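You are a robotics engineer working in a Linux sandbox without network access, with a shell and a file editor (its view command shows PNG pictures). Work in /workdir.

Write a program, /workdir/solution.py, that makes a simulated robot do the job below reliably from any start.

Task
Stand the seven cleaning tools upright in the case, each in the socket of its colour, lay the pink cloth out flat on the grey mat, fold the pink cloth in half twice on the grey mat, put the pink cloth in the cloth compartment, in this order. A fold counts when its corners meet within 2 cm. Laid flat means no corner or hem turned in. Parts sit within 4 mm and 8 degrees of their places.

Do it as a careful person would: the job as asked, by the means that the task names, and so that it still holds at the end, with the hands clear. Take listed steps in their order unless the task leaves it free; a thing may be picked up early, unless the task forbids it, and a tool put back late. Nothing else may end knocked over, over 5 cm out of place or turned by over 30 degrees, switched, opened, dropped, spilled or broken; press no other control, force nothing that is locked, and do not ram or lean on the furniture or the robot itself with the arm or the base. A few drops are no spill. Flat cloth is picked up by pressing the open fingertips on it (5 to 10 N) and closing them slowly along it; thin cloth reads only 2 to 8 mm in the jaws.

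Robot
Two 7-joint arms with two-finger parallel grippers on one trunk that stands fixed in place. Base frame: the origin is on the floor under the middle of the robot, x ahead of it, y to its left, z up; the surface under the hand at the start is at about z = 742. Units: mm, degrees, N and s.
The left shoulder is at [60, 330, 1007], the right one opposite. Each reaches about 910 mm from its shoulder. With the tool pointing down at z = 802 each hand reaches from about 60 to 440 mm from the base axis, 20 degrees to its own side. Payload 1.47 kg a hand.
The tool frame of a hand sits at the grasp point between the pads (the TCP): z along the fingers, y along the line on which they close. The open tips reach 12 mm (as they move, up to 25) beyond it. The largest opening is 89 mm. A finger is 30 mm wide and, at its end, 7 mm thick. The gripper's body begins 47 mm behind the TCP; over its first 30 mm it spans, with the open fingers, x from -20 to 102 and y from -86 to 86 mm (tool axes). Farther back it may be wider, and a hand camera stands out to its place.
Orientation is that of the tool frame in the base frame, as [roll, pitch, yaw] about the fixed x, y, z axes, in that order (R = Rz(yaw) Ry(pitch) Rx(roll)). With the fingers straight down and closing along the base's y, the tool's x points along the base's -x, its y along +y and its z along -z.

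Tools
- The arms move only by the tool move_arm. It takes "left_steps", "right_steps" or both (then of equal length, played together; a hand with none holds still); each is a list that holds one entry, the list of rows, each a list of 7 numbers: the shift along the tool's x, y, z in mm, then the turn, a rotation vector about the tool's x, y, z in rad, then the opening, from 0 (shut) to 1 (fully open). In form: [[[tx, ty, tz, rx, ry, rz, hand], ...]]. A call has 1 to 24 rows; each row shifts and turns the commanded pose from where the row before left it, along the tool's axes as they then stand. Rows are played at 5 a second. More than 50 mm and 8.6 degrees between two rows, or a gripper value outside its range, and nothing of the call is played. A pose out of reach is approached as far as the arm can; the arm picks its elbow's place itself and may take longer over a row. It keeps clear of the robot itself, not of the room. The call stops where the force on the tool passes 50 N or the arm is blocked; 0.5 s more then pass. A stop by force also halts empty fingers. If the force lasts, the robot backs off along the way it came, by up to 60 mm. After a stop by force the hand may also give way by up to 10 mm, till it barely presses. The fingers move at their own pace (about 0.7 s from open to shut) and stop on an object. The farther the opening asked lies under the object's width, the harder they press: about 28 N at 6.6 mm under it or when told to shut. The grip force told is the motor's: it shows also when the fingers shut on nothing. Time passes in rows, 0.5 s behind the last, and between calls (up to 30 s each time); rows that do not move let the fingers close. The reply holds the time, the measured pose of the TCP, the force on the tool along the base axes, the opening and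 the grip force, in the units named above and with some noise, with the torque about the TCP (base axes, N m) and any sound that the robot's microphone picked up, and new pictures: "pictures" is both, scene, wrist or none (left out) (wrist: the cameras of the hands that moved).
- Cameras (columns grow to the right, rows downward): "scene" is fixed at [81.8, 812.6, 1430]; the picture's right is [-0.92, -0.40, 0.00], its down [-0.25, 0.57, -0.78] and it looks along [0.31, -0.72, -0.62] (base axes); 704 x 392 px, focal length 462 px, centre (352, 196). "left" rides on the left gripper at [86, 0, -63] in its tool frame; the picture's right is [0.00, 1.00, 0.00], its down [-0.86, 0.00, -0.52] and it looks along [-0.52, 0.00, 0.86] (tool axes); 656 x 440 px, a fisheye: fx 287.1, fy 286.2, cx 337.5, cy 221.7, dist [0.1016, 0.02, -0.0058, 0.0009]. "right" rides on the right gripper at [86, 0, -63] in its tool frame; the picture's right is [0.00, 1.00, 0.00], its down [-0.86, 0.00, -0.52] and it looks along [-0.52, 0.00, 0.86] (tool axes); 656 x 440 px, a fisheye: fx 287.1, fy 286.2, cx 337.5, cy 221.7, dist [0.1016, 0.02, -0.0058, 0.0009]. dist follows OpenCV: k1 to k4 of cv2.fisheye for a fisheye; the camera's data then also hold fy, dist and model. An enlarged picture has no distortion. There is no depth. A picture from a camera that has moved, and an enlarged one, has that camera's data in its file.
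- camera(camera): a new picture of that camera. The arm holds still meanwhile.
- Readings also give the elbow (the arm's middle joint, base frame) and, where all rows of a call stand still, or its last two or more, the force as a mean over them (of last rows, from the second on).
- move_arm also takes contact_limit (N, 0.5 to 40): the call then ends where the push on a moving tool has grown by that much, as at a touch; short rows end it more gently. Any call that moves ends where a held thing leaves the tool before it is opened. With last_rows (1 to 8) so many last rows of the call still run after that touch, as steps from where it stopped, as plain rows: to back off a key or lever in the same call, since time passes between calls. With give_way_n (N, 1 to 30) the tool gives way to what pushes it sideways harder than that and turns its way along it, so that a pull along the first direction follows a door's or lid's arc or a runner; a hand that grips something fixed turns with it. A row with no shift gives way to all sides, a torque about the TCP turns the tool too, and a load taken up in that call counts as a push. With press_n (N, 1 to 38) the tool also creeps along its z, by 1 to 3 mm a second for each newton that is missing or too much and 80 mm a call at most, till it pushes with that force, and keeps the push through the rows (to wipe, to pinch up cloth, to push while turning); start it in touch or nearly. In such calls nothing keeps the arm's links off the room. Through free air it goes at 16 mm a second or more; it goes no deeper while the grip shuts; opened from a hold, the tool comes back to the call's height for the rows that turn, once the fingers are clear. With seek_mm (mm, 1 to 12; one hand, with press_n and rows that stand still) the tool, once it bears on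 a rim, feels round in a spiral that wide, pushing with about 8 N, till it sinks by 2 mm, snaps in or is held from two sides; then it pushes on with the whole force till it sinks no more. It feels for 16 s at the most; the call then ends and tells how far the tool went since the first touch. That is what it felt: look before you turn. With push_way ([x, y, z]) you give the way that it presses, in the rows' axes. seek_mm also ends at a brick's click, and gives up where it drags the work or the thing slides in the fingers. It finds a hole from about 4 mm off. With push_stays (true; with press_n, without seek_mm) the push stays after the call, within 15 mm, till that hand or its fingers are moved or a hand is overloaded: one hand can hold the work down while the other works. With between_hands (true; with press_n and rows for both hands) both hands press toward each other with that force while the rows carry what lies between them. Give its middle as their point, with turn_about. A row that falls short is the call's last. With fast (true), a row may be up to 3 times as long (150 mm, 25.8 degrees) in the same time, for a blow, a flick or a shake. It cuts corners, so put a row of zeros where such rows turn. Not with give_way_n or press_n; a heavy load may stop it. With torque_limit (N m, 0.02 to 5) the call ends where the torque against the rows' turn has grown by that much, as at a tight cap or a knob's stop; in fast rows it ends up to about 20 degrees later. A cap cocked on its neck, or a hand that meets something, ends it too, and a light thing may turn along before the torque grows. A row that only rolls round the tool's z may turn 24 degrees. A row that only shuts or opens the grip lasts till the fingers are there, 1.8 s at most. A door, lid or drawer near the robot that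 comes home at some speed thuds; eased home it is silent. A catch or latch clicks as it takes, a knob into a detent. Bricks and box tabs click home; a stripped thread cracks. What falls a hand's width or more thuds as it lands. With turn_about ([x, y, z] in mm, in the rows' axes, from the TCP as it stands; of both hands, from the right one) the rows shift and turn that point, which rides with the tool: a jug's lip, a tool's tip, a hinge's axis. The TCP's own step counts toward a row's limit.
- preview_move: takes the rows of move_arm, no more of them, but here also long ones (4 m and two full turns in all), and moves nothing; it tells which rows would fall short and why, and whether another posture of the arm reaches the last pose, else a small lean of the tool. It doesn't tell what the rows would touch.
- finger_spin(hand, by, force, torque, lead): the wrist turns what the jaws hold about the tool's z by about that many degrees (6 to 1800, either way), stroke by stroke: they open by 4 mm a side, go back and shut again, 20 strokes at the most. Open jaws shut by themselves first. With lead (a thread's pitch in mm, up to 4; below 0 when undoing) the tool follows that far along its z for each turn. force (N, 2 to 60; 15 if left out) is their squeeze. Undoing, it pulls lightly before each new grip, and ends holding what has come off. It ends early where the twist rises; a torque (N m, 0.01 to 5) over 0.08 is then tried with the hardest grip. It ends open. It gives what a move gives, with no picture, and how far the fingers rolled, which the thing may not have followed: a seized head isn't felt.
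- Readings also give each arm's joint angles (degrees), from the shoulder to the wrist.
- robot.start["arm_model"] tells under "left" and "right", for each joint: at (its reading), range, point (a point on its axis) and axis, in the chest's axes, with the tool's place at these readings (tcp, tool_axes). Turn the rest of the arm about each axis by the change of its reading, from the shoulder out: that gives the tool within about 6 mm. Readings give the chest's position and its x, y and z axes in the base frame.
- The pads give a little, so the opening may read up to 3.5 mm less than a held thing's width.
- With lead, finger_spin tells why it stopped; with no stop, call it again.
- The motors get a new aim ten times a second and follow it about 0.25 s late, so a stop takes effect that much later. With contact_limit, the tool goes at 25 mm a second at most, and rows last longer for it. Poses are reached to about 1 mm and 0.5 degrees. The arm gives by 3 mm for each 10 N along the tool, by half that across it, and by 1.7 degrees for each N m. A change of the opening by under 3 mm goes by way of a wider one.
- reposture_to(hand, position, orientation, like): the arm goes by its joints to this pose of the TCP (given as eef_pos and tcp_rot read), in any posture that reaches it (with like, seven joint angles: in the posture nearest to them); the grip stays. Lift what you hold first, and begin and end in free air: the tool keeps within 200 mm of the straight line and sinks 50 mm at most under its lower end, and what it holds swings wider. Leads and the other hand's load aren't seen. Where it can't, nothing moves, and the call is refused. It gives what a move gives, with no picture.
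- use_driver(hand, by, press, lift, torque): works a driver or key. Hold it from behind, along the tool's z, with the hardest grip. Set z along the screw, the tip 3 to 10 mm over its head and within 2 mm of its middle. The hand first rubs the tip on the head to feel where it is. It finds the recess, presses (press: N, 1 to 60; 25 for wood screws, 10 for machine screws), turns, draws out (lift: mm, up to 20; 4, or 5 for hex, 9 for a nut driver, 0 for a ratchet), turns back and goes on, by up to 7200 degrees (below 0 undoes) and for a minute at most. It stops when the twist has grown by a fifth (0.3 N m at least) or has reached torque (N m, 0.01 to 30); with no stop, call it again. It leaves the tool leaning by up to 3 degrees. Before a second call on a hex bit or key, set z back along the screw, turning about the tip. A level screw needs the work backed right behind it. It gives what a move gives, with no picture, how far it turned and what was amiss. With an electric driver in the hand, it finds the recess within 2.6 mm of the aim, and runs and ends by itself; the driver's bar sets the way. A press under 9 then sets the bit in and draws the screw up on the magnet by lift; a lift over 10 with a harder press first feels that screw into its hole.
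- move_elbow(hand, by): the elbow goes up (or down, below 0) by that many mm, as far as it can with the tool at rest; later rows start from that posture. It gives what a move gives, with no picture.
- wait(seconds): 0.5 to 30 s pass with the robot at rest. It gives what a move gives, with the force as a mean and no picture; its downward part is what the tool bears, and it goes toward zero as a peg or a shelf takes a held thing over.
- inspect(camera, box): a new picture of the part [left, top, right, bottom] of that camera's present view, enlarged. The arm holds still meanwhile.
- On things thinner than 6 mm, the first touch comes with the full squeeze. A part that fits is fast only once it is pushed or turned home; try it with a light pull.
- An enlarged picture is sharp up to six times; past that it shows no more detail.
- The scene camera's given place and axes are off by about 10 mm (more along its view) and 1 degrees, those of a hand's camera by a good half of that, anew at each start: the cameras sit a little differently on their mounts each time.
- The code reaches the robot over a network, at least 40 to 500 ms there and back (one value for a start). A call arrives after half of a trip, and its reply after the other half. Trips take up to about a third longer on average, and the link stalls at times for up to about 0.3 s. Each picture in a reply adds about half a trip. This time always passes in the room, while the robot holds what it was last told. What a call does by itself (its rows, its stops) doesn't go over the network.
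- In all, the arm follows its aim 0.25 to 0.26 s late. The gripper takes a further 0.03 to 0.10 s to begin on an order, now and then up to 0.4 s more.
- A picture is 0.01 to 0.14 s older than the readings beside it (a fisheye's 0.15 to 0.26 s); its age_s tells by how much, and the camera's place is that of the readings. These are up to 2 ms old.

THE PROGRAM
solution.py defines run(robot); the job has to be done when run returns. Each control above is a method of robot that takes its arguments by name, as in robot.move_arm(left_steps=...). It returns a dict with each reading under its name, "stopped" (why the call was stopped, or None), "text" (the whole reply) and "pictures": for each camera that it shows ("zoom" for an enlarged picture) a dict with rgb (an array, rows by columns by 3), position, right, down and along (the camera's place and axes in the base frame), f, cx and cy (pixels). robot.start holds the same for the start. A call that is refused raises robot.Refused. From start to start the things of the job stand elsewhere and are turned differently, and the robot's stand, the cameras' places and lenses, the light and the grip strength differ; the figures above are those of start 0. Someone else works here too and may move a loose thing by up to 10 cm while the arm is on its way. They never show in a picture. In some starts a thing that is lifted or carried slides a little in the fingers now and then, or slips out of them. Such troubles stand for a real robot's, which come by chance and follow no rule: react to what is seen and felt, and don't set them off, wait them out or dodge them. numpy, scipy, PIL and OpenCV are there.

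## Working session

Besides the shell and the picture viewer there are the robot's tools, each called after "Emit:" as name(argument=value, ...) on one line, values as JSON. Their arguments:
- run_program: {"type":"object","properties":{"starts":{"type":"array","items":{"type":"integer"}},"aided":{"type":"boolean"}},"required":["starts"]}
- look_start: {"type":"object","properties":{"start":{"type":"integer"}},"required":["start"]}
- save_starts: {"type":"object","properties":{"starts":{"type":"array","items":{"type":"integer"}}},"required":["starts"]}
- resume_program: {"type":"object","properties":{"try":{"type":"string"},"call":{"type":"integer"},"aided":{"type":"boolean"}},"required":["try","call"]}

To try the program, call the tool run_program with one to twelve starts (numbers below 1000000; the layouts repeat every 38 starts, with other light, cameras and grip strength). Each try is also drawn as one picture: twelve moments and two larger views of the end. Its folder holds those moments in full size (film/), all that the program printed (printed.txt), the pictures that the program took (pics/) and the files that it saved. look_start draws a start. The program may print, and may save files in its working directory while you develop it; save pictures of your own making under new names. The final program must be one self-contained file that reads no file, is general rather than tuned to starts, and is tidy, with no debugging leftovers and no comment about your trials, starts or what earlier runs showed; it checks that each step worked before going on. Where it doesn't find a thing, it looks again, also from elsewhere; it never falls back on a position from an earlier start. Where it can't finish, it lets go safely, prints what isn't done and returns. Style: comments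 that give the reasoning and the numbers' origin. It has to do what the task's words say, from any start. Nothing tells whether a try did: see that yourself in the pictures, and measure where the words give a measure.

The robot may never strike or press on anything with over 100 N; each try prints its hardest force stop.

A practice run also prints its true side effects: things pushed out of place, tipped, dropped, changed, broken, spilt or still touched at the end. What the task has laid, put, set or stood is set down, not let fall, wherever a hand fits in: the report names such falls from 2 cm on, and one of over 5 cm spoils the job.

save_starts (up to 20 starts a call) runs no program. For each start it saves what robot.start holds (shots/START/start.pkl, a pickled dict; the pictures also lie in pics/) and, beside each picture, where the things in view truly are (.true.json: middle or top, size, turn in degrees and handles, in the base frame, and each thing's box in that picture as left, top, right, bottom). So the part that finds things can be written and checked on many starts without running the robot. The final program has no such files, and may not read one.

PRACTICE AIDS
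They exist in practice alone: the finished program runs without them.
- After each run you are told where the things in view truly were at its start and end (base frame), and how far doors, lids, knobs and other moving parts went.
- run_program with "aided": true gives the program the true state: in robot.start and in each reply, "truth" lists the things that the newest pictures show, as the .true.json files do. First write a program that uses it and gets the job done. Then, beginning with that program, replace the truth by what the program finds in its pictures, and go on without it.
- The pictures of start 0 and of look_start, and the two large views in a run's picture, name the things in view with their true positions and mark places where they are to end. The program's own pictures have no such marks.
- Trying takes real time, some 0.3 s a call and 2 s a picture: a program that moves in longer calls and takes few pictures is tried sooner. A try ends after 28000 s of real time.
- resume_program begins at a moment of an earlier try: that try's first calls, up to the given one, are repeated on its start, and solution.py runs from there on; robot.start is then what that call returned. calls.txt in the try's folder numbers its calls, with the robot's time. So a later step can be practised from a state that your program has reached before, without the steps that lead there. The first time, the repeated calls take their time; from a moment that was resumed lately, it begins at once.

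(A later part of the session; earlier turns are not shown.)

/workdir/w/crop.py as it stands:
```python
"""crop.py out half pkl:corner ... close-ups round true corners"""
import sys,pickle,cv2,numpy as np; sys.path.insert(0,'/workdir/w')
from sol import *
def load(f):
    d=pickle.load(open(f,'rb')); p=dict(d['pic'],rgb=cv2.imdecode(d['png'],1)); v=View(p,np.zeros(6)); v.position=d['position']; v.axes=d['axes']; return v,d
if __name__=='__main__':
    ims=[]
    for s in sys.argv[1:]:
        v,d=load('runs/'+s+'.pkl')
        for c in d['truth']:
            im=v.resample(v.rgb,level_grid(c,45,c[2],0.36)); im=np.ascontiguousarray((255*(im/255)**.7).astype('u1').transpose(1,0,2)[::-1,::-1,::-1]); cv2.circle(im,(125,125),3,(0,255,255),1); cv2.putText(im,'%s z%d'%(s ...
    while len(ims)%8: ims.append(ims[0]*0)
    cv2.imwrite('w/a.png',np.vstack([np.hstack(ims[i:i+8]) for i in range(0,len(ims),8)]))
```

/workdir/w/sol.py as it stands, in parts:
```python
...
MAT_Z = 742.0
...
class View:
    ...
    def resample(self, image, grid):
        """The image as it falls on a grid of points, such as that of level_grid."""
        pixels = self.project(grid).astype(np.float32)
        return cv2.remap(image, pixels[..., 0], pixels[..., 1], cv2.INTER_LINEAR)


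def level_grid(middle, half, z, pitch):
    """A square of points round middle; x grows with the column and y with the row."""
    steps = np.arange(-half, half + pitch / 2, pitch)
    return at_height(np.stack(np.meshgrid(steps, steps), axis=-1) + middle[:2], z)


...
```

```bash
cd /workdir; cat src/65_fold.py
```

```text
# ------------------------------------------------------------------------------------------
# Folding the cloth and putting it away
# ------------------------------------------------------------------------------------------
FOLD_PATH = ((205, 140, 0), (185, 112, 0), (130, 72, 0), (65, 30, 20), (0, 10, 35))
PACKET_PATH = ((175, 160, 0), (165, 135, 0), (130, 105, 0), (80, 65, 0), (25, 25, 0), (0, 10, 0))
PLEAT = 15.0        # how far the fold lies behind the fingertips that lay it down
OBLONG = rectangle(-PLEAT, HALF - PLEAT, HALF)
PACKET = rectangle(-PLEAT, HALF - PLEAT, HALF / 2)
INWARD_TILT = (12, 20, 28)      # hands that work so close together have to lean apart
MARGIN = 11.0       # of the lower layer, bared for the second fold
PACKET_GAP, PACKET_BITE = 62.0, 48.0


class Folder(Spreader):
    """Each fold is made by lifting the cloth at the middles of two opposite sides, so that its
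    halves hang side by side, and drawing it down again. That creases it along the fold only."""

    def __init__(self, site):
        super().__init__(site)
        self.trail = None       # the bearing from the last fold to the free edges

    def spine(self, outline):
        """Which side of the outline the last fold is."""
        return max(range(4), key=lambda k: np.cos(np.radians(outline.mid_side(k).turn - self.trail)))

    def cloth_near(self, hand, frame):
        """The points, in that frame, at which the hand's camera sees cloth on the mat."""
        view, grid = hand.look(), level_grid(frame.middle, 180, MAT_Z + 2, 1.0)
        return frame.to_local(grid[view.resample(pinkness(view), grid) > 0])

    def pleats_even(self, hold):
        """Whether as much cloth lies on one side of each pleat as on the other."""
        self.rig.settle()
        excess = []
        for hand in hold.poses:
            inward = wrap(hold.frame.turn + 90, bearing(hold.frame.middle - hand.tip[:2]), 180)
            across, along = self.cloth_near(hand, Frame(hand.tip[:2], inward)).T
            along = along[(across > 5) & (across < 55)]
            excess.append(along.max() + along.min() if len(along) else np.inf)
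        log('even?', np.round(excess))
        return np.abs(excess).max() < 15

    def drape(self, hold, goal):
        self.hoist(hold, goal, *FOLD_PATH[0][:2], over=0)
        self.lay(hold, goal, FOLD_PATH)
        self.release(hold.poses)
        self.trail = goal.turn

    def fold_once(self, outline):
        """The folded cloth is laid down turned, such that the arms can get at its long sides."""
        def next_cost(goal):
            edges = Frame(goal.to_base((-PLEAT, 0)), goal.turn), Frame(goal.to_base((HALF - PLEAT, 0)), goal.turn + 180)
            return 2 * min((cost for cost, _ in self.pair_holds(edges, INWARD_TILT)), default=np.inf)

        holds = [option for k in (0, 1) for option in self.pair_holds((outline.mid_side(k), outline.mid_side(k + 2)), ANY_TILT)]
        turns = [turn + quarter for turn in range(20, 71, 10) for quarter in range(0, 360, 90)]
        hold, goal = self.choose(self.plans(holds, turns, OBLONG, FOLD_PATH, next_cost), FOLD_PATH, "fold the cloth")
        log('fold1', hold.frame.turn, goal.turn, [length(p.lean) for p in hold.poses.values()])
        self.pinch(self.hover(hold, outline))
        if not self.pleats_even(hold):
            return self.unpinch(hold, hold.frame, draw=0)
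        self.drape(hold, goal)
        self.known_corners = goal.to_base(OBLONG[1:3])

    def edge_under(self, hand, side):
        """How far inward of that side the cloth's edge now is, where the fingers will stand."""
        self.rig.settle()
        grid = at_height(side.to_base(level_grid(np.zeros(2), 35, 0, 0.5)[..., :2]), MAT_Z + 2)
        view = hand.look_closely(grid[::20, ::20])
        return 35 - 0.5 * np.median((view.resample(pinkness(view), grid) > 0).sum(axis=1))

    def fold_again(self, outline):
        spine, hems = (outline.mid_side(self.spine(outline) + k) for k in (0, 2))
        plans = self.plans(self.pair_holds((Frame(spine.to_base((4, 0)), spine.turn), Frame(hems.to_base((-5, 0)), hems.turn)), INWARD_TILT),
                           range(0, 360, 15), PACKET, FOLD_PATH,
                           lambda goal: min((cost for cost, _ in self.packet_holds(Frame(goal.to_base((-PLEAT, 0)), goal.turn))), default=np.inf))
        hold, goal = self.choose(plans, FOLD_PATH, "fold the cloth again")
        log('fold2', hold.frame.turn, goal.turn, [length(p.lean) for p in hold.poses.values()])
        poses = self.hover(hold, outline)
        # Fingers take only the layer that they touch. So the hand at the fold draws the upper
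        # layer back, till the edge stops following, and the other stands on the bared lower one.
        at_hems, at_spine = sorted(poses, key=lambda hand: length(poses[hand].tcp[:2] - hems.middle))
        inward = at_height(toward(hems.turn), 0)
        poses[at_spine] += -MARGIN / 2 * inward
        self.press({at_spine: poses[at_spine]}, 5)
        edge, way = self.edge_under(at_hems, hems), MARGIN
        for _ in range(3):
            self.rig.move(at_spine.to(at_spine.pose + way * inward, stride=3), at_spine.to(), press_n=5)
            poses[at_spine] += way * inward
            way = self.edge_under(at_hems, hems) - edge
            log('bare', edge, way)
            edge += way
            if way < 3:
                break
        poses[at_hems] += edge * inward
        hold = Hold(hold.frame, poses)
        self.press({at_hems: poses[at_hems]}, PRESS)
        self.gather(poses)
        if not self.pleats_even(hold):
            return self.unpinch(hold, hold.frame, draw=0)
        self.drape(hold, goal)
        self.known_corners = [goal.to_base((HALF - PLEAT, hold.frame.to_local(hems.middle)[1]))]

    def packet_holds(self, spine):
        """(cost, hold) for the left hand across the last fold, one finger beside the cloth: that
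        is the one edge by which all four layers come along."""
        place = at_height(spine.to_base((PACKET_BITE - PACKET_GAP / 2, 0)), MAT_Z)
        options = [(abs(tilt) / 5, Pose.putting(finger_reach(PACKET_GAP) * UP, place + corner_drop(tilt) * UP,
                                                spine.turn + 90 * side, tilt * toward(spine.turn + 90)))
                   for tilt in (0, 10, -10, 20, -20) for side in (1, -1)]
        frame = Frame(place[:2], spine.turn)
        return [(cost, Hold(frame, poses)) for cost, poses in self.pinches({self.rig.left: options}, PACKET_GAP)]

    def stow(self, outline):
        """Draws the packet into the compartment over a wall that has no tools behind it."""
        site, hand = self.site, self.rig.left
        spine = outline.mid_side(self.spine(outline))
        middle = site.case.to_base(COMPARTMENT_AT)
        goals = [Frame(middle - 50 * toward(turn), turn) for turn in site.case.turn + np.array([-90, 0, 90])]
        plans = [(cost + length(goal.middle - hand.shoulder[:2]) / 200 + length(goal.to_base((120, 0)) - hand.shoulder[:2]) / 200, hold, goal)
                 for cost, hold in self.packet_holds(spine) for goal in goals]
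        hold, goal = self.choose(plans, PACKET_PATH, "put the cloth away")
        log('stow', hold.frame.turn, goal.turn, [length(p.lean) for p in hold.poses.values()])
        self.press(self.hover(hold, outline, PACKET_GAP), 10)
        # The finger on the cloth stays where it is, so that it doesn't shift the top layer.
        self.gather([hand], 10, at_height((PACKET_GAP / 2 - 4) * toward(spine.turn), 0))
        hold = hold.moved(hold.present)
        self.rig.move(together(hold.at(hold.frame, 25, 80), stride=20), together(hold.at(hold.frame, 60, 150), stride=20))
        load = level_grid(hand.tip, 80, hand.tip[2] - 125, 20)
        site.travel(hand, hold.at(goal, *PACKET_PATH[0])[hand], load=load)
        self.check_hold([hand])
        self.lay(hold, goal, PACKET_PATH)
        self.release([hand])

    def look_in_case(self):
        site, hand = self.site, self.rig.left
        middle = at_height(site.case.to_base(COMPARTMENT_AT), CASE_FLOOR)
        self.rig.move(hand.to(hand.view_pose(middle, 330, above=18), OPEN))
        self.rig.settle()
        return Outline.seen(hand.look_closely(level_grid(middle, 130, CASE_FLOOR, 130)), middle, 160, CASE_FLOOR + 5)
```

```bash
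cd /workdir; cat src/60_cloth.py
```

```text
# ------------------------------------------------------------------------------------------
# Spreading the cloth
# ------------------------------------------------------------------------------------------
# A pinch leaves a crease. From this far off a corner on, the cloth's weight flattens it again;
# nearer, the corner would stay turned up.
OFF_CORNER = 46.0
ANY_TILT = (0, 12, -10, 22, -20, 32, -30)
# Ways of laying hanging cloth down, as (distance from the end, height, lean). The hands go
# further than the cloth is long, so that its end is dragged a little and can't tuck under.
STRIP_PATH = ((420, 370, 0), (310, 325, 0), (170, 225, 0), (0, 150, 0))
TRIANGLE_PATH = ((300, 230, 0), (215, 180, 0), (100, 110, 0), (25, 45, 15), (0, 15, 25))
SHEET_PATH = ((290, 235, 0), (215, 190, 0), (100, 115, 0), (25, 50, -10), (-8, 28, -20), (0, 10, -15))


def rectangle(near, far, half):
    return np.array([(near, -half), (far, -half), (far, half), (near, half)], float)


# Where the cloth ends up, from the line between the hands.
TRIANGLE = np.array([(0, -150), (0, 150), (200, 0)])
SHEET = rectangle(-90, CLOTH_SIZE - 90, HALF)
SHEET_TURNS = np.arange(-15, 16, 5)     # more would not fit on the mat


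class Spreader(Handler):
    """Gets the cloth from any heap to lying flat on the mat.

    One hand takes it beside a free corner and draws it out into a strip, whose far end is the
    opposite corner. Laid down by these two, it forms a triangle with a third corner at the apex.
    Held beside two neighbouring corners, it hangs open and is laid out."""

    def __init__(self, site):
        super().__init__(site)
        self.known_corners = []     # where the last step has left corners of the cloth

    def overview(self, hand):
        """A view from over the mat, and the cloth's rough outline in it."""
        rig, mat = self.rig, self.site.mat
        if not self.holding(rig.other(hand)):
            rig.rest(rig.other(hand))
        with suppress(FellShort):
            rig.move(hand.to(hand.view_pose(at_height(mat.middle, MAT_Z), 420, above=18), OPEN))
        rig.settle()
        return Outline.seen(hand.look(), mat.middle, 450)

    def look(self, hand=None, heights=False):
        """The outline of the cloth on the mat; its heights take three more views."""
        rig, hand = self.rig, hand or self.rig.right
        outline = self.overview(hand)
        if outline is None or np.any(np.abs(self.site.mat.to_local(outline.middle)) > MAT_SIZE / 2):
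            raise Astray("the cloth is not on the mat")
        view = hand.look_closely(outline.grown(12))
        outline = Outline.seen(view, outline.middle, 240) or outline
        if heights:
            others = []
            for slant, aside in ((28, 0), (-12, 26), (-12, -26)):
                rig.move(hand.to(hand.view_pose(at_height(outline.middle, MAT_Z), 380, slant, above=18, aside=aside)))
                rig.settle()
                others.append(hand.look_closely(outline.grown(20)))
            outline.measure_heights(view, others)
        return outline

    def likelihood(self, corner):
        return corner.promise + any(length(corner.at - known) < 45 for known in self.known_corners) / 2

    def pair_holds(self, edges, tilts, sides=(1, -1)):
        """(cost, hold) for the ways in which the two hands can pinch pleats into two edges.
        The cloth is to trail to the left (side 1) or the right (-1) of the line between them."""
        middle, line = (edges[0].middle + edges[1].middle) / 2, bearing(edges[1].middle - edges[0].middle)
        ahead = np.mean([hand.heading(middle) for hand in self.rig.hands])
        hands = self.rig.hands[::-1] if wrap(line - ahead) > 0 else self.rig.hands
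        for cost, poses in self.pinches({hand: pleat_poses(edge, tilts) for hand, edge in zip(hands, edges)}):
            for side in sides:
                yield cost, Hold(Frame(middle, line + 90 * side), poses)

    def plans(self, holds, turns, shape, path, sequel=lambda goal: 0):
        """(cost, hold, goal) for laying each hold down with each turn that leaves the arms
        uncrossed. sequel gives what the next step will cost from there."""
        places = {}
        for (cost, hold), turn in itertools.product(holds, turns):
            tips = {hand: hold.frame.to_local(pose.to_base(TIP)) for hand, pose in hold.poses.items()}
            if tips[self.rig.left][1] * np.cos(np.radians(turn)) <= 0:
                continue
            if turn not in places:
                strain, goal = self.place(turn, shape, {hand: [tip, tip + (0.85 * path[0][0], 0)] for hand, tip in tips.items()})
                places[turn] = strain + sequel(goal), goal.middle
            strain, middle = places[turn]
            yield cost + strain, hold, Frame(middle, wrap(turn, hold.frame.turn))

    def first_hold(self, outline):
        """The best one-handed hold beside a free corner, and whether that corner lies back along
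        the outline (way 1) or ahead (-1). Failing that, a hold away from any corner."""
        edges, options = [], []
        for corner, way in itertools.product(outline.corners[:5], (1, -1)):
            edge, doubt = outline.edge(corner.along + way * OFF_CORNER)
            short = max(OFF_CORNER - corner.runs[int(way < 0)], 0)
            edges.append((doubt - 2 * self.likelihood(corner) + short / 30, edge, way))
        for along in np.arange(0, len(outline.points) * OUTLINE_PITCH, 30):
            edges.append((*outline.edge(along)[::-1], 1))
        for doubt, edge, way in sorted(edges, key=lambda entry: entry[0]):
            if len(options) < 12 and all(length(corner.at - edge.middle) > OFF_CORNER - 8
                                         for corner in outline.corners if corner.promise > 0.4):
                options += [(doubt + cost / 20 + way * hand.side / 10 + hand.side / 10, Hold(edge, poses), way)
                            for hand in self.rig.hands for cost, poses in self.pinches({hand: pleat_poses(edge, ANY_TILT)})]
        if not options:
            raise Astray("no edge of the cloth can be reached")
        return min(options, key=lambda option: option[0])[1:]

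    def draw_out(self, hold, twist):
        """Lifts the cloth by one hand and drags its lower end into the other one's reach."""
        (hand,), hold, plans = hold.poses, hold.moved(hold.present), []
        for turn in range(50, 151, 10):
            cost, goal = self.place(-hand.side * turn, [(80, 0), (200, -60), (200, 60), (370, 0)],
                                    {hand: [(0, 0), (360, 0)], self.rig.other(hand): [(200, -50), (200, 50)]})
            plans += [(cost + abs(turn - 100) / 100 + abs(off) / 30,
                       Hold(Frame(hold.frame.middle, hold.frame.turn + twist + off), hold.poses), goal)
                      for off in range(-60, 61, 20)]
        hold, goal = self.choose(plans, STRIP_PATH, "draw the cloth out")
        self.hoist(hold, goal, *STRIP_PATH[0][:2], over=80)
        self.lay(hold, goal, STRIP_PATH)
        return goal

    def far_edges(self, hand, strip, anyhow):
        """Looks at the free end of a strip for places beside the corner there."""
        end = strip.to_base((220, 0))
        with suppress(FellShort):
            self.rig.move(hand.to(hand.view_pose(at_height(end, MAT_Z), 300, 10), OPEN))
        self.rig.settle()
        outline = Outline.seen(hand.look_closely(at_height(strip.to_base(rectangle(60, 340, 130)), MAT_Z)), end, 200)
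        if outline is None:
            raise Slipped("the cloth is not where it was laid")
        options, furthest = [], strip.to_local(outline.points)[:, 0].max()
        for corner, way in itertools.product(outline.corners, (1, -1)):
            edge, doubt = outline.edge(corner.along + way * OFF_CORNER)
            if strip.to_local(corner.at)[0] > furthest - 15 and (anyhow or corner.promise > 0.4 and doubt < 0.7):
                options.append((doubt - corner.promise, edge))
        log('far', [(round(c.promise, 2), strip.to_local(c.at), c.runs) for c in outline.corners if strip.to_local(c.at)[0] > furthest - 30], [round(o[0], 2) for o in options[:4]])
        return outline, [edge for _, edge in sorted(options, key=lambda option: option[0])]

    def apex_edges(self, hand):
        """Looks for the free corner at the end of the hem that begins by the other hand, and for
        the place beside it on its other hem."""
        outline, edges = self.look(hand), []
        for corner in outline.corners:
            offset = self.rig.other(hand).tip[:2] - corner.at
            facing = corner.sides @ unit(offset)
            edge, doubt = outline.edge(corner.along + (1, -1)[np.argmin(facing)] * OFF_CORNER)
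            if corner.promise > 0.2: log('apex', corner.promise, length(offset), facing, doubt)
            if corner.promise > 0.3 and 215 < length(offset) < 280 and facing.max() > 0.9 and doubt < 0.7:
                edges.append(edge)
        return outline, edges

    def join(self, anchor, outline, edges, side, width, turns, shape, path, sequel=lambda goal: 0):
        """The free hand joins the anchoring one on one of these edges, and they lay the cloth
        down, trailing to the left (side 1) or right (-1) of the line from the anchor to the
        other hand. Returns hold and goal, or None if there is no way to."""
        first, = anchor.poses
        second = self.rig.other(first)
        for edge in edges:
            line = bearing(edge.middle - first.tip[:2])
            frame = Frame((edge.middle + first.tip[:2]) / 2, line + 90 * side)
            options = self.pinches({first: [(0, first.pose)], second: pleat_poses(edge, ANY_TILT)})
            for _, poses in sorted(options, key=lambda option: option[0]):
                # Each hand will stand upright and turn its pleat to run toward the other.
                twists = {first: line - anchor.present.turn, second: line + 180 - edge.turn}
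                slack = Hold(frame, {hand: Pose.putting(TIP, at_height(pose.to_base(TIP), MAT_Z), pose.yaw + wrap(twists[hand]))
                                     for hand, pose in poses.items()})
                plans = self.plans([(0, slack.widened((width - slack.width) / 2))],
                                   turns + 90 * (side - first.side), shape, path, sequel)
                try:
                    hold, goal = self.choose(plans, path, "lay the cloth down")
                except NoRoom:
                    continue
                self.pinch(self.hover(Hold(frame, poses), outline))
                return self.lay_taut(hold, goal, path), goal
        return None

    def lay_taut(self, hold, goal, path):
        back, height = path[1][0], path[0][1]
        slack = hold.widened((length(self.rig.left.tip - self.rig.right.tip) - hold.width) / 2 - 6)
        self.hoist(slack, goal, back, height, over=HALF / 2)
        hold = self.stretch(hold, goal, back, height)
        self.lay(hold, goal, path)
        return hold

    def open_up(self, outline):
        """From a heap by way of strip and triangle to the open sheet."""
        anchor, way = self.first_hold(outline)
        first, = anchor.poses
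        second = self.rig.other(first)

        def apex_cost(goal):
            """Will the second arm get past the first one to the apex?"""
            tips = {first: (0, 150 * way), second: (160, -20 * way)}
            poses = {hand: Pose.putting(TIP, at_height(goal.to_base(tip), MAT_Z + HOVER * (hand is second)),
                                        hand.heading(goal.middle)) for hand, tip in tips.items()}
            return (max(40 - arm_clearance(poses, 0), 0) / 10
                    + max(length((poses[second].tcp - second.shoulder)[:2]) - 660, 0) / 15)

        log('anchor', first.name, way, anchor.frame.middle)
        self.pinch(self.hover(anchor, outline))
        self.known_corners = []
        for attempt, twist in enumerate((0, 60, -60)):
            seen = self.far_edges(second, self.draw_out(anchor, twist), attempt == 2)
            if self.join(anchor, *seen, way, 300, way * np.arange(-40, 21, 10), TRIANGLE, TRIANGLE_PATH, apex_cost):
                self.known_corners = [second.tip[:2]]
                self.release([second])
                laid = self.join(anchor, *self.apex_edges(second), -way, 245, SHEET_TURNS, SHEET, SHEET_PATH)
                return self.unpinch(*laid, draw=45) if laid else self.release([first])
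            self.rig.rest(second)
        raise Setback("the second hand found no place on the cloth")

    def lay_by_end(self, outline):
        """Lays the cloth out anew from two free corners with a whole hem between them, held
        beside them on their other hems. Tells whether there were such corners."""
        options = []
        for corner, way, size, other in outline.hems():
            if other and way > 0 and abs(size - CLOTH_SIZE) < 22:
                edges, doubts = zip(outline.edge(corner.along - OFF_CORNER), outline.edge(other.along + OFF_CORNER))
                plans = self.plans(self.pair_holds(edges, ANY_TILT, (1,)), np.r_[SHEET_TURNS, SHEET_TURNS + 180], SHEET, SHEET_PATH)
                log('end', corner.at, size, doubts, corner.promise, other.promise)
                if max(doubts) < 1:
                    with suppress(NoRoom):
                        options.append((sum(doubts) - self.likelihood(corner) - self.likelihood(other),
                                        *self.choose(plans, SHEET_PATH, "lay the cloth out")))
        if options:
            _, hold, goal = min(options, key=lambda option: option[0])
            self.pinch(self.hover(hold, outline))
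            self.known_corners = []
            self.unpinch(self.lay_taut(hold, goal, SHEET_PATH), goal, draw=45)
        return bool(options)

    def on_mat(self, outline):
        return np.all(np.abs(self.site.mat.to_local(outline.points)) < MAT_SIZE / 2)

    def is_flat(self, outline):
        """A hem turned in takes 20 mm off two sides, and a corner turned in leaves 15 missing."""
        log('flat?', outline.share, outline.sides, outline.missing, outline.heights.max(), self.on_mat(outline))
        return (outline.share > 0.95 and np.all(np.abs(outline.sides - CLOTH_SIZE) < 14) and outline.missing.max() < 9
                and self.on_mat(outline))

    def spread(self):
        """Works on the cloth until it lies flat on the mat."""
        for _ in range(6):
            if self.is_flat(self.look()):
                return
            outline = self.look(heights=True)
            if not self.lay_by_end(outline):
                self.open_up(outline)
        raise Setback("the cloth would not lie flat")

    def let_go(self):
        """Lowers what the hands hold to the mat, lets go of it and takes them clear."""
        rig = self.rig
        hands = [hand for hand in rig.hands if self.holding(hand)]
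        for hand in rig.hands:
            if hand not in hands:
                rig.move(hand.to(gap=max(hand.asked_gap, 20)))
                rig.rest(hand)
        if hands:
            middle = np.mean([hand.tip for hand in hands], axis=0)
            shift = at_height(self.site.mat.middle - middle[:2], 0) * (middle[2] > MAT_Z + 100)
            rig.move(*(together({hand: hand.tip_pose(at_height(hand.tip + shift, z), hand.pose.yaw, hand.pose.lean)
                                 for hand in hands}, stride=20) for z in (middle[2], MAT_Z + 25)))
            self.release(hands)
        for hand in hands:
            rig.rest(hand)
```

```bash
cd /workdir; cat src/50_clothsee.py; cat w/dev.py
```

```text
# ------------------------------------------------------------------------------------------
# Seeing the cloth
# ------------------------------------------------------------------------------------------
OUTLINE_PITCH = 0.5


def pinkness(view):
    """Above 0 on the cloth. Red exceeds green there by a fifth of their sum or more, in light
    and in shade; unlike on the red and the purple tool, blue lies between the two."""
    red, green, blue = cv2.split(cv2.GaussianBlur(view.rgb, (0, 0), 0.7))
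    excess = red - green
    return np.minimum.reduce([excess - 0.13 * (red + green) - 3,
                              4 * (blue - green - 0.06 * excess), 2 * (red - blue) + 0.3 * excess])


@dataclass
class Corner:
    """A sharp, jutting point of the cloth's outline."""
    along: float            # how far round the outline it is
    at: np.ndarray
    sides: np.ndarray       # unit vectors away from the point, forward and back along the outline
    runs: np.ndarray        # how far the outline keeps about straight along each of them
    blunt: float            # how far the outline stays behind the point where the sides meet
    height: float

    @property
    def promise(self):
        """From 0 to 1: how much this looks like one of the cloth's own corners, lying free.
        Those are sharp and square with straight hems, where a fold is rounded and raised."""
        angle = np.degrees(np.arccos(np.clip(self.sides[0] @ self.sides[1], -1, 1)))
        return (np.exp(-((angle - 88) / 25) ** 2 - (self.blunt / 1.6) ** 2 - (self.height / 8) ** 2)
                * np.sqrt(np.prod(np.clip(self.runs / 45, 0, 1))))


class Outline:
    """The cloth's outline, anticlockwise, as it falls on the level z that the cloth lies on."""

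    def __init__(self, points, z=MAT_Z):
        self.points, self.z = points, z
        self.heights = np.zeros(len(points))
        self.share = cv2.contourArea(points.astype(np.float32)) / CLOTH_SIZE ** 2
        self.middle = (points.min(axis=0) + points.max(axis=0)) / 2

    @classmethod
    def seen(cls, view, middle, half, z=MAT_Z):
        """The outline of the largest pink patch within half of middle, or None."""
        pitch = max(OUTLINE_PITCH, half / 600)
        grid = level_grid(middle, half, z, pitch)
        pink = view.resample(pinkness(view), grid) > 0
        contours, _ = cv2.findContours(pink.astype(np.uint8), cv2.RETR_EXTERNAL, cv2.CHAIN_APPROX_NONE)
        contour = max(contours, key=cv2.contourArea, default=None)
        if contour is None or cv2.contourArea(contour) * pitch ** 2 < 0.05 * CLOTH_SIZE ** 2:
            return None
        if cv2.contourArea(contour, oriented=True) < 0:
            contour = contour[::-1]
        points = gaussian_filter1d(grid[contour[:, 0, 1], contour[:, 0, 0], :2], 1.0, axis=0, mode="wrap")
        way = np.r_[0, np.cumsum(length(np.diff(points, axis=0)))]
        even = np.arange(0, way[-1], OUTLINE_PITCH)
        return cls(np.stack([np.interp(even, way, column) for column in points.T], axis=1), z)

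    def grown(self, margin):
        """The outline's points, that much further out, on its level."""
        forward = unit(np.roll(self.points, -6, axis=0) - np.roll(self.points, 6, axis=0))
        return at_height(self.points + margin * forward[:, ::-1] * [1, -1], self.z)

    def measure_heights(self, view, others):
        """Each point of the outline lies somewhere on its ray in the view that it came from:
        no lower than where that ray first runs over pink in all the other views."""
        levels = np.arange(0.0, 41.0, 2.0)
        feet = self.grown(-1.5)
        rays = (view.position - feet) / (view.position[2] - self.z)
        points = feet + levels[:, None, None] * rays
        pink = np.all([(other.sample(pinkness(other), points) > 0) | ~other.shows(points) for other in others], axis=0)
        pink[-1] = True
        self.heights = levels[np.argmax(pink, axis=0)]

    def still_in(self, view):
        """Whether all the pink in a later view can belong to a cloth within this outline."""
        grid = level_grid(self.middle, 260, self.z, 4.0)
        pink = grid[view.resample(pinkness(view), grid) > 0]
        polygon = self.points[::8].astype(np.float32)
        # A heap is up to 60 mm high, so each ray is followed that far up.
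        rays = (view.position - pink) / (view.position[2] - self.z)
        within = [any(cv2.pointPolygonTest(polygon, tuple((foot + height * ray)[:2]), True) > -8
                      for height in (0, 20, 40, 60)) for foot, ray in zip(pink[::7], rays[::7])]
        return len(within) > 10 and np.mean(within) > 0.93

    def _indices(self, along, start, stop):
        steps = (along + np.arange(start, stop, np.sign(stop - start) * OUTLINE_PITCH)) / OUTLINE_PITCH
        return np.rint(steps).astype(int) % len(self.points)

    def _stretch(self, along, start, stop):
        """The outline from start to stop mm beyond a point on it (negative: before it)."""
        return self.points[self._indices(along, start, stop)]

    @cached_property
    def corners(self):
        reach = int(5 / OUTLINE_PITCH)
        chords = (np.roll(self.points, -reach, axis=0) - self.points) @ [1, 1j]
        bend = np.degrees(np.angle(chords * np.roll(chords, reach).conj()))
        corners = []
        for index in np.flatnonzero((bend > 35) & (bend == maximum_filter1d(bend, 2 * reach, mode="wrap"))):
            along, anchors, sides, runs = index * OUTLINE_PITCH, [], [], []
            for way in (1, -1):
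                near, far = self._stretch(along, 2.5 * way, 10 * way), self._stretch(along, 2.5 * way, 330 * way)
                side = unit(near[-4:].mean(axis=0) - near[:4].mean(axis=0))
                # A hem may curve gently; it has ended where it has swerved by 30 degrees.
                swerved = unit(far[reach:] - far[:-reach]) @ side < np.cos(np.radians(30))
                anchors.append(near.mean(axis=0))
                sides.append(side)
                runs.append(5 + OUTLINE_PITCH * np.argmax(np.r_[swerved, True]))
            meet = anchors[0] + sides[0] * np.linalg.lstsq(np.c_[sides[0], -sides[1]], anchors[1] - anchors[0], rcond=None)[0][0]
            corners.append(Corner(along, self.points[index], np.array(sides), np.array(runs),
                                  length(self._stretch(along, -4, 4) - meet).min(),
                                  np.percentile(self.heights[self._indices(along, -14, 14)], 70)))
        return sorted(corners, key=lambda corner: -corner.promise)

    def edge(self, along):
        """The frame at a point of the outline whose x points inward, and how unfit the edge is
        there to be pinched: 0 where it is straight and on the ground, 1 where that is doubtful."""
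        piece = self._stretch(along, -22, 22)
        frame = Frame(piece[22:-22].mean(axis=0), bearing(piece[-1] - piece[0]) + 90)
        return frame, np.ptp(frame.to_local(piece)[:, 0]) / 10 + self.heights[self._indices(along, -22, 22)].mean() / 12

    def hems(self):
        """(corner, way, length, other corner or None) for each straight stretch of the outline
        that leaves a likely corner, forward (way 1) or back (-1)."""
        corners = [corner for corner in self.corners if corner.promise > 0.2]
        for corner, way in itertools.product(corners, (1, -1)):
            offsets = self._stretch(corner.along, 0, 320 * way)[4::4] - corner.at
            # Row k holds how far the points up to k lie from the chord to point k.
            astray = np.tril(np.abs(unit(offsets) @ (offsets[:, ::-1] * [1, -1]).T)).max(axis=1)
            straight = offsets[:np.flatnonzero(astray < 10)[-1] + 1]
            end = np.argmax(straight @ unit(straight[-1]) - 0.5 * np.arange(len(straight)))
            other = next((other for other in corners if length(other.at - corner.at - straight[end]) < 12), None)
            yield corner, way, (way * (other.along - corner.along)) % (len(self.points) * OUTLINE_PITCH) if other else 2.0 * end, other

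    @cached_property
    def quad(self):
        """The four corners, anticlockwise, in which lines along the sides of a flat or folded
        cloth meet."""
        box = cv2.boxPoints(cv2.minAreaRect(self.points.astype(np.float32)))
        quad = box[np.argsort([bearing(point - box.mean(axis=0)) for point in box])].astype(float)
        for _ in range(2):
            normals, distances = [], []
            for start, end in zip(quad, np.roll(quad, -1, axis=0)):
                side = Frame((start + end) / 2, bearing(end - start))
                along, inward = side.to_local(self.points).T
                near = (np.abs(along) < 0.4 * length(end - start)) & (inward < side.to_local(self.middle)[1] / 2)
                slope, offset = np.polyfit(along[near], inward[near], 1) if near.sum() > 20 else (0, 0)
                normals.append(toward(side.turn + np.degrees(np.arctan(slope)) + 90))
                distances.append(normals[-1] @ side.to_base((0, offset)))
            quad = np.array([np.linalg.solve([normals[k - 1], normals[k]], [distances[k - 1], distances[k]])
                             for k in range(4)])
        return quad

    @property
    def sides(self):
        """The lengths of the quad's sides; side k runs from its corner k to the next."""
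        return length(np.roll(self.quad, -1, axis=0) - self.quad)

    @property
    def missing(self):
        """How far the cloth stays behind each corner of the quad."""
        return cKDTree(self.points).query(self.quad)[0]

    def mid_side(self, k):
        """The frame on the outline half way along a side of the quad, its x pointing across."""
        middles = (self.quad + np.roll(self.quad, -1, axis=0)) / 2
        frame = Frame(middles[k % 4], bearing(middles[(k + 2) % 4] - middles[k % 4]))
        inward, along = frame.to_local(self.points).T
        near = (np.abs(along) < 22) & (inward < self.sides.min() / 2)
        return Frame(frame.to_base((inward[near].mean(), 0)), frame.turn)


# ---- development hooks (not part of the final program)
import builtins, time as _time, traceback, pickle, json as _json
np.set_printoptions(precision=1, suppress=True, linewidth=250)
_log = open('log.txt', 'w'); TRUTH = {}; _N = [0]; _T0 = _time.time(); _SIM=[0]
def log(*a): builtins.print('[%d %.0fs]' % (_N[0], _SIM[0]), *[round(float(v),2) if isinstance(v,(float,np.floating)) else v for v in a], file=_log, flush=True)
def print(*a, **k): log('PRINT', *a)
class Spy:
    def __init__(s, robot):
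        s._r = robot; s.Refused = robot.Refused; s.start = dict(robot.start); s._note(robot.start)
        if s.start.get('time_s') != 0.0:
            s.start = dict(s.wait(seconds=0.5)); s.start['pictures'] = {c: s.camera(camera=c)['pictures'][c] for c in ('left', 'right')}
    def _note(s, r):
        for t in r.get('truth') or []: TRUTH[t['name']] = t
        _SIM[0] = r.get('time_s', _SIM[0])
    def __getattr__(s, name):
        def call(**kw):
            t = _time.time(); r = getattr(s._r, name)(**kw); _N[0] += 1; s._note(r)
            if name in ('move_arm', 'reposture_to', 'move_elbow'):
                hs = [h for h in ('left', 'right') if h + '_steps' in kw or kw.get('hand') == h]
                log('  .', name[-5:], len(kw.get(hs[0] + '_steps', [[]])[0]), {k: v for k, v in kw.items() if 'steps' not in k and name == 'move_arm'} or '', '%.0fr' % (_time.time() - t),
                    *['%s %s F%s%s g%.1f/%.0f J%s' % (h[0].upper(), np.array(r[h + '_eef_pos']), np.array(r[h + '_force']), ' M%s rot%s' % (np.rint(100 * np.array(r[h + '_moment']) @ Rotation.from_euler('xyz', r[h + '_tcp_rot'], degrees=True).as_matrix()).astype(int), np.degrees(np.arcsin(Rotation.from_euler('xyz', r[h + '_tcp_rot'], degrees=True).as_matrix()[2, :2]))) if 'press_n' in kw else '', r[h + '_finger_gap'], r[h + '_grasp_force'], np.round(r[h + '_joint angles']).astype(int)) for h in hs], r['text'].split('time_s')[0].strip()[:260].replace('\n', ' '), (r['stopped'] or '')[:110])
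            return r
        return call
def ctruth():
    t = TRUTH.get('pink cloth'); return np.array(t['own_corners']) if t else np.zeros((0, 3))
_seen = Outline.seen.__func__
def _draw(o):
    view, middle, half, z, n, C = o._dev; pitch = half / 250
    im = view.resample(view.rgb, level_grid(middle, half, z, pitch)); im = np.ascontiguousarray((255 * np.clip(im / 255,0,1) ** .75).astype('u1').transpose(1, 0, 2)[::-1, ::-1, ::-1])
    px = lambda p: tuple(np.rint(250 - (np.array(p)[:2] - middle[:2])[::-1] / pitch).astype(int).tolist())
    for p, h in zip(o.points[::8], o.heights[::8]):
        if h > 3: cv2.circle(im, px(p), 2, (255, 100, 0) if h < 11 else (0, 0, 255), -1)
    for i, c in enumerate(C):
        p = px(view.on_level(view.project(c), z)); cv2.circle(im, p, 7, (0, 255, 255), 1); cv2.putText(im, str(i) + ('^%d' % (c[2] - 742) if c[2] > 746 else ''), (p[0] - 20, p[1] - 9), 0, .7, (0, 255, 255), 2)
    for c in o.corners:
        if c.promise > .03: cv2.circle(im, px(c.at), 2, (0, 255, 0), -1); cv2.putText(im, '%d' % (100 * c.promise), px(c.at + 25 * pitch * c.sides.sum(0)), 0, .7, (0, 255, 0), 2)
    del o.__dict__['corners']
    for p in getattr(o, '_marks', []):
        for y in (-27, 27): cv2.line(im, px(p.to_base([-15, y, 24])), px(p.to_base([15, y, 24])), (255, 255, 255), 2)
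    cv2.imwrite('%s%04d.png' % ('o' if half > 150 else 'c', n), im)
def _seen2(cls, view, middle, half, z=MAT_Z):
    o = _seen(cls, view, middle, half, z)
    if half > 400 or o is None: return o
    o._dev = view, middle, half, z, _N[0], ctruth(); _draw(o)
    pickle.dump(dict(pic={k: v for k, v in view.picture.items() if k != 'rgb'}, png=cv2.imencode('.png', view.picture['rgb'])[1], position=view.position, axes=view.axes, middle=middle, half=half, z=z, truth=ctruth(), open=TRUTH.get('pink cloth', {}).get('lies_open')), open('o%04d.pkl' % _N[0], 'wb'))
    if half > 150: log('outline area', o.share, 'open', TRUTH.get('pink cloth', {}).get('lies_open'), 'top', TRUTH.get('pink cloth', {}).get('top_z'), 'truth', ctruth().astype(int).tolist())
    return o
Outline.seen = classmethod(_seen2)
_fit_mount = fit_mount
def fit_mount(s, c, d):
    r = _fit_mount(s, c, d); log('mount', np.round(r[0], 2).tolist(), r[1].middle, r[1].turn, 'err', np.round(r[2], 2).tolist(), [len(x[1]) for x in s]); return r
def _hook(obj, name, after):
    f = getattr(obj, name) if not isinstance(obj, dict) else obj[name]
    def g(*a, **k):
        r = f(*a, **k); after(r, *a, **k); return r
    if isinstance(obj, dict): obj[name] = g
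    else: setattr(obj, name, g)
def terr(t): return None if t is None else str((t.at(t.kind.height / 2) - TRUTH[t.kind.name]["centre"]) if t.kind.name in TRUTH else t.foot) + ("" if t.upright else "LYING" + str(t.axis))
_hook(Site, 'spot_tool', lambda r, s, k, v, *a: a or log('  spot', k.name, len(v), terr(r)))
_hook(Site, 'follow_case', lambda r, s, v: log('  case', r, len(ring_middles(v, s.case)), s.case.middle, s.case.turn))
_hook(globals(), 'refit_tool', lambda r, v, t: log('  refit', t.kind.name, r and r.foot - t.foot, terr(r)))
_hook(globals(), 'refit_held', lambda r, v, t, p: log('  held', t.kind.name, r and (r.foot - t.foot) @ p.axes))
_hook(Packer, 'choose_grip', lambda g, s, t: None)

def _pre(obj, name, before):
    f = getattr(obj, name)
    def g(*a, **k): before(*a, **k); return f(*a, **k)
    setattr(obj, name, g)
_pre(Packer, 'take', lambda s, g, p: log('grip', g.kind.name, g.hand.name[0], g.tilt))
def shot(v, tag='t'): cv2.imwrite('%s%04d.png' % (tag, _N[0]), np.asarray(v.picture['rgb'])[..., ::-1])
def tipshot(hand): hand.rig.settle(); shot(hand.look_closely(hand.pose.to_base(TIP + np.array([[0, -55, -30], [30, 75, 45]]))))
def sceneshot(site, pts):
    rig=site.rig
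    if not hasattr(site,'sv'): site.sv=View(rig.robot.camera(camera='scene')['pictures']['scene'],np.zeros(6))
    p=np.clip(site.sv.project(pts),0,site.sv.size-1); shot(View(rig.robot.inspect(camera='scene',box=[int(v) for v in (*p.min(0),*p.max(0))])['pictures']['zoom'],np.zeros(6)),'s')
def _after_pinch(r, s, poses, *a, **k):
    for h in poses:
        tipshot(h); log('pinched', h.name[0], h.gap, 'corner', min((h.pose.to_local(c) - TIP for c in ctruth()), key=length, default=None))
def _mark(s, hold, o, *a):
    o._marks = list(hold.poses.values()); _draw(o)
def cspread():
    C = ctruth(); return sorted(int(length(a - b)) for a, b in itertools.combinations(C, 2) if length(a - b) < 120), (C[:, 2] - 742).tolist()
_hook(Handler, 'gather', _after_pinch)
_pre(Handler, 'hover', _mark)
_hook(Outline, 'measure_heights', lambda r, o, *a: _draw(o))
_hook(Handler, 'stretch', lambda r, s, h, *a: log('taut', *[length(np.subtract(*(p.to_base(TIP) for p in x.poses.values()))) for x in (h, r)]))
def stage(site, name, hands=None, pic=False):
    rig = site.rig; hands = hands or rig.hands
    if pic:
        T = np.array([h.tip for h in hands]); sceneshot(site, np.r_[T + [120, 120, 20], T - [120, 120, -20], at_height(T + [120, 120, 0], 742), at_height(T - [120, 120, 0], 742)])
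    else: rig.robot.camera(camera='scene')
    C = ctruth(); log('STAGE', name, cspread()[0], 'top', TRUTH['pink cloth']['top_z'] - 742, *[h.name[0] + str(length(C - h.tip).astype(int)) for h in hands], (C - [0, 0, 742]).astype(int).tolist())
```

```bash
cd /workdir; cat w/exp11.py w/exp12.py w/hooks.py w/res.py w/cfg.py w/exp3.py w/build.sh w/st.sh w/cs.sh w/film.sh
```

```text
def run(robot):
    site=resumed(robot,*CFG); f=Folder(site); rig=site.rig
    try:
        o=f.look(); log('FLAT',ctruth().tolist(),o.sides)
        f.fold_once(o); o=f.look(); log('ONCE',cspread(),o.sides,o.missing)
        f.fold_again(o); o=f.look(); log('TWICE',cspread(),o.sides,o.missing,ctruth().tolist())
        f.stow(o); o=f.look_in_case(); log('STOWED',cspread(),o.sides,o.missing,site.case.to_local(o.quad)-COMPARTMENT_AT,ctruth().tolist())
    except Exception:
        log(traceback.format_exc())
def film(f,hand,pose,force=8):
    rig=f.rig; site=f.site; site.travel(hand,pose+60*UP,PINCH_GAP); f.press({hand:pose},force); p=hand.tip
    def snap(): sceneshot(site,p+np.array([[60,0,-10],[-60,0,-10],[60,0,50],[-60,0,50]])); log('STAGE',hand.gap,(ctruth()-p)[1:3].astype(int).tolist())
    snap()
    for g in (46,38,28,18,8,0):
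        rig.move(hand.to(gap=g,rows=2),press_n=force); snap()
    rig.move(hand.to(hand.pose+10*UP,stride=5),hand.to(hand.pose+30*UP,stride=15)); rig.settle(); snap()
def run(robot):
    site=resumed(robot,*CFG); f=Folder(site); rig=site.rig; L,R=rig.hands
    try:
        o=f.look(); rig.rest(R); e=max((o.mid_side(k) for k in range(4)),key=lambda e:e.middle[1])
        film(f,L,min(f.pinches({L:pleat_poses(e,(0,))}),key=lambda x:x[0])[1][L])
    except Exception:
        log(traceback.format_exc())
def keep(v,h,tag='p'):
    pickle.dump(dict(pic={k: x for k, x in v.picture.items() if k != 'rgb'}, png=cv2.imencode('.png', v.picture['rgb'])[1], position=v.position, axes=v.axes, tip=h.tip, yaw=h.pose.yaw, truth=ctruth()), open(tag+'%04d.pkl' % _N[0], 'wb')); shot(v,tag)
_LAST=[None]
_hook(Hand,'look',lambda v,h:_LAST.__setitem__(0,v)); _hook(Hand,'look_closely',lambda v,h,p:_LAST.__setitem__(0,v))
_hook(Folder,'cloth_near',lambda r,s,h,f:keep(_LAST[0],h))
_hook(Folder,'edge_under',lambda r,s,h,f:(keep(_LAST[0],h,'e'),log('edge',r,f.to_local(ctruth()).astype(int).tolist())))
_pre(Handler,'lay',lambda s,hold,g,path:path is STRIP_PATH or (s.rig.settle(),stage(s.site,'hang',list(hold.poses),True)))
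_hook(Handler,'lay',lambda r,s,hold,g,path:path in (FOLD_PATH,PACKET_PATH) and stage(s.site,'laid',list(hold.poses)))
def resumed(robot, mounts, mat, case):
    rig=Rig(Spy(robot)); site=Site(rig)
    for h,m in zip(rig.hands,mounts): h.mount=np.array(m)
    site.mat=Frame(np.array(mat,float),0); site.case=Frame(np.array(case[:2],float),case[2]); site.tools={k:site.socket(k) for k in KINDS}
    return site
CFG=([[4.54, 6.58, 8.82, -0.1, 0.39, -0.55], [1.63, 9.32, -6.6, 0.14, 0.82, -0.37]], [560.0, -155.0], [618.0, 244.0, -94.0])
import sys
def _hang(s, hold, goal, path):
    T=np.array([h.tip for h in hold.poses]); sceneshot(s.site, np.r_[T+[90,90,40],T-[90,90,-40],at_height(T+[90,90,0],742),at_height(T-[90,90,0],742)])
_pre(Handler,'lay',_hang)
_pre(Folder,'unpinch',lambda s,hold,goal:[tipshot(h) for h in hold.poses])
def _limit(s,*a):
    if _SIM[0]>LIMIT: raise TimeoutError
_pre(Folder,'open_up',_limit); _pre(Folder,'draw_out',_limit); _pre(Folder,'lay_by_end',_limit)
def run(robot):
    rig=Rig(Spy(robot)); site=Site(rig); L,R=rig.hands
    try:
        site.survey(); f=Folder(site); log('MAT',site.mat.middle,site.mat.turn)
        for i in range(2):
            try:
                o=f.spread(); log('FLAT',cspread())
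                t=f.fold_once(o); o=f.look(heights=False); log('ONCE',cspread(),o.sides,o.missing)
                t=f.fold_again(o,t); o=f.look(heights=False); log('TWICE',cspread(),o.sides,o.missing); break
            except Setback as e:
                log('SETBACK',e); f.let_go()
    except TimeoutError: log('TIME')
    except Exception:
        log(traceback.format_exc()); rig.robot.wait(seconds=1); rig.robot.camera(camera='scene')
LIMIT=260
#!/bin/bash
# build.sh            -> final solution.py ; build.sh dev [files] -> with logging hooks
cd /workdir; cat src/*.py > w/sol.py
if [ -z "$1" ]; then cp w/sol.py solution.py; else shift; cat w/sol.py w/dev.py "$@" > solution.py; fi
python3 w/names.py
#!/bin/bash
cd /workdir; date; grep -E "STAGE|ONCE|TWICE|FLAT|STOW|fold|Trace|Error|Setback|Slipped${2:+|$2}" runs/$1*/log.txt | sed -E 's/J\[[^]]*\]//g; s/np.float64//g; s/([0-9]\.[0-9])[0-9]+/\1/g; s/\.0([],])/\1/g; s/ +/ /g; s/, /,/g; s/\[ /[/g' | cut -c1-230
#!/bin/bash
cd /workdir; W=${W:-220} w/sum.sh $1 "$2" | sed -E 's/nearest corner \(tool axes from tip\)//g; s/np.float64//g; s/array//g; s/([0-9]\.[0-9]{2})[0-9]+/\1/g; s/\.0([],])/\1/g; s/ +/ /g; s/ [0-9]+s\]/]/g; s/\[ /[/g; s/ \]/]/g; s/left/L/g; s/right/R/g; s/, /,/g'
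#!/bin/bash
# film.sh cols width kinds runglob... -> w/a.png of saved o/c/t pictures in order
cd /workdir; c=$1; w=$2; k=$3; shift 3; python3 w/mont.py $c $w $(for r in "$@"; do for d in runs/$r; do ls $d/[$k]0*.png | awk -F/ '{print substr($NF,2) " " $0}' | sort | cut -d' ' -f2 | tail -${T:-999}; done; done)
```

```bash
cd /workdir; ls runs/038*/ runs/037*/ | head -60; cat w/t11.py; cat w/sub.py; grep -E "press_n|STAGE|outline" runs/038*/log.txt | sed -E 's/J\[[^]]*\]//g; s/ +/ /g' | cut -c1-200
```

```text
runs/037_start7/:
calls.txt
film
film.png
log.txt
o0007.pkl
o0007.png
o0035.pkl
o0035.png
p0024.pkl
p0024.png
p0025.pkl
p0025.png
pics
printed.txt
solution.py
t0020.png
t0022.png

runs/038_start7/:
calls.txt
film
film.png
log.txt
o0007.pkl
o0007.png
pics
printed.txt
s0015.png
s0017.png
s0019.png
s0021.png
s0023.png
s0025.png
s0027.png
s0030.png
solution.py
import sys,glob; sys.path.insert(0,'/workdir/w')
from crop import *
np.set_printoptions(precision=0,suppress=True)
for f in [f for r in sys.argv[1:] for f in sorted(glob.glob('/workdir/runs/%s*/p0*.pkl'%r))]:
    v,d=load(f); C=d['truth']; tip=d['tip']; yaw=d['yaw']
    fr=Frame(tip[:2],wrap(yaw,bearing(C.mean(0)-tip),180))
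    g=level_grid(tip,180,MAT_Z+2,2); P=fr.to_local(g[v.resample(pinkness(v),g)>0])
    out=[]
    for a,b in ((0,25),(25,50),(50,75)):
        y=P[(P[:,0]>a)&(P[:,0]<b),1]; out.append((int(y.min()),int(y.max())) if len(y) else None)
    print(f[-20:],int(tip[2]-742),out,'edge',P[np.abs(P[:,1])<4,0].min().round(),'finger',fr.to_local(v.on_level(v.project(at_height(fr.to_base((-15,0)),tip[2]-3)),MAT_Z+2))[0].round(),fr.to_local(C).round().tolist())
def sub(p,a,b):
    p='/workdir/'+p; s=open(p).read(); assert s.count(a)==1,(s.count(a),a); open(p,'w').write(s.replace(a,b))
def between(p,a,b,new):
    p='/workdir/'+p; s=open(p).read(); i=s.index(a); j=s.index(b,i) if b else len(s); open(p,'w').write(s[:i]+new+s[j:])
[7 278s] outline area 0.98 open 0.97 top 755.0 truth [[705, -263, 747], [678, 5, 752], [416, -18, 743], [432, -292, 743]]
[13 294s] . e_arm 8 {'press_n': 8} 6r L [550.2 -16.9 765.8] F[-2. 2.9 6.9] M[-14 -5 5] rot[-0.2 -0.1] g54.4/2 
[15 294s] STAGE 54.4 [[127, 21, 11], [-134, -1, 2]]
[16 296s] . e_arm 2 {'press_n': 8} 4r L [550.6 -17.5 767. ] F[-1.5 0.9 8.5] M[-10 -1 3] rot[ 0.1 -0.2] g45.5/4 
[17 296s] STAGE 45.5 [[127, 21, 11], [-135, -1, 2]]
[18 298s] . e_arm 2 {'press_n': 8} 4r L [550.8 -18. 768. ] F[-0.9 -0.8 8.3] M[-13 -1 -2] rot[ 0.3 -0.2] g36.6/2 
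[19 298s] STAGE 36.6 [[126, 22, 11], [-136, -1, 2]]
[20 301s] . e_arm 2 {'press_n': 8} 6r L [550.6 -18.6 768.6] F[-2.7 -0.1 10.1] M[-7 0 1] rot[ 0.2 -0.2] g26.9/3 
[21 301s] STAGE 26.9 [[120, 23, 11], [-136, 0, 2]]
[22 303s] . e_arm 2 {'press_n': 8} 4r L [553.3 -17.9 768.9] F[1.7 0.1 8.1] M[ 6 9 -3] rot[ 0.1 -0.4] g16.5/2 
[23 303s] STAGE 16.5 [[117, 23, 11], [-136, 0, 2]]
[24 305s] . e_arm 2 {'press_n': 8} 3r L [553.2 -17.4 768.7] F[2.8 0.4 6.4] M[ 7 4 -1] rot[ 0.5 -0.6] g6.9/2 
[25 305s] STAGE 6.9 [[112, 24, 11], [-136, 0, 2]]
[26 312s] . e_arm 2 {'press_n': 8} 14r L [552.2 -17.9 768.4] F[-0.5 0.1 8.1] M[-2 2 5] rot[ 0.1 -0.2] g3.0/10 
[27 312s] STAGE 3.0 [[106, 24, 11], [-136, 0, 2]]
[30 315s] STAGE 2.4 [[100, 26, 11], [-135, 0, 2]]
```

```bash
cd /workdir; cat w/crop.py; cd w; python3 - <<'E'
from crop import *
v,d=load('/workdir/runs/038_start7/o0007.pkl')
g=level_grid(d['middle'],170,MAT_Z,0.4)
im=v.resample(v.rgb,g); im=(255*np.clip(im/255,0,1)).astype('u1').transpose(1,0,2)[::-1,::-1,::-1]
cv2.imwrite('a.png',im)
E
```

```text
"""crop.py out half pkl:corner ... close-ups round true corners"""
import sys,pickle,cv2,numpy as np; sys.path.insert(0,'/workdir/w')
from sol import *
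def load(f):
    d=pickle.load(open(f,'rb')); p=dict(d['pic'],rgb=cv2.imdecode(d['png'],1)); v=View(p,np.zeros(6)); v.position=d['position']; v.axes=d['axes']; return v,d
if __name__=='__main__':
    ims=[]
    for s in sys.argv[1:]:
        v,d=load('runs/'+s+'.pkl')
        for c in d['truth']:
            im=v.resample(v.rgb,level_grid(c,45,c[2],0.36)); im=np.ascontiguousarray((255*(im/255)**.7).astype('u1').transpose(1,0,2)[::-1,::-1,::-1]); cv2.circle(im,(125,125),3,(0,255,255),1); cv2.putText(im,'%s z%d'%(s[9:],c[2]),(2,14),0,.45,(0,255,255)); ims.append(im)
    while len(ims)%8: ims.append(ims[0]*0)
    cv2.imwrite('w/a.png',np.vstack([np.hstack(ims[i:i+8]) for i in range(0,len(ims),8)]))
```

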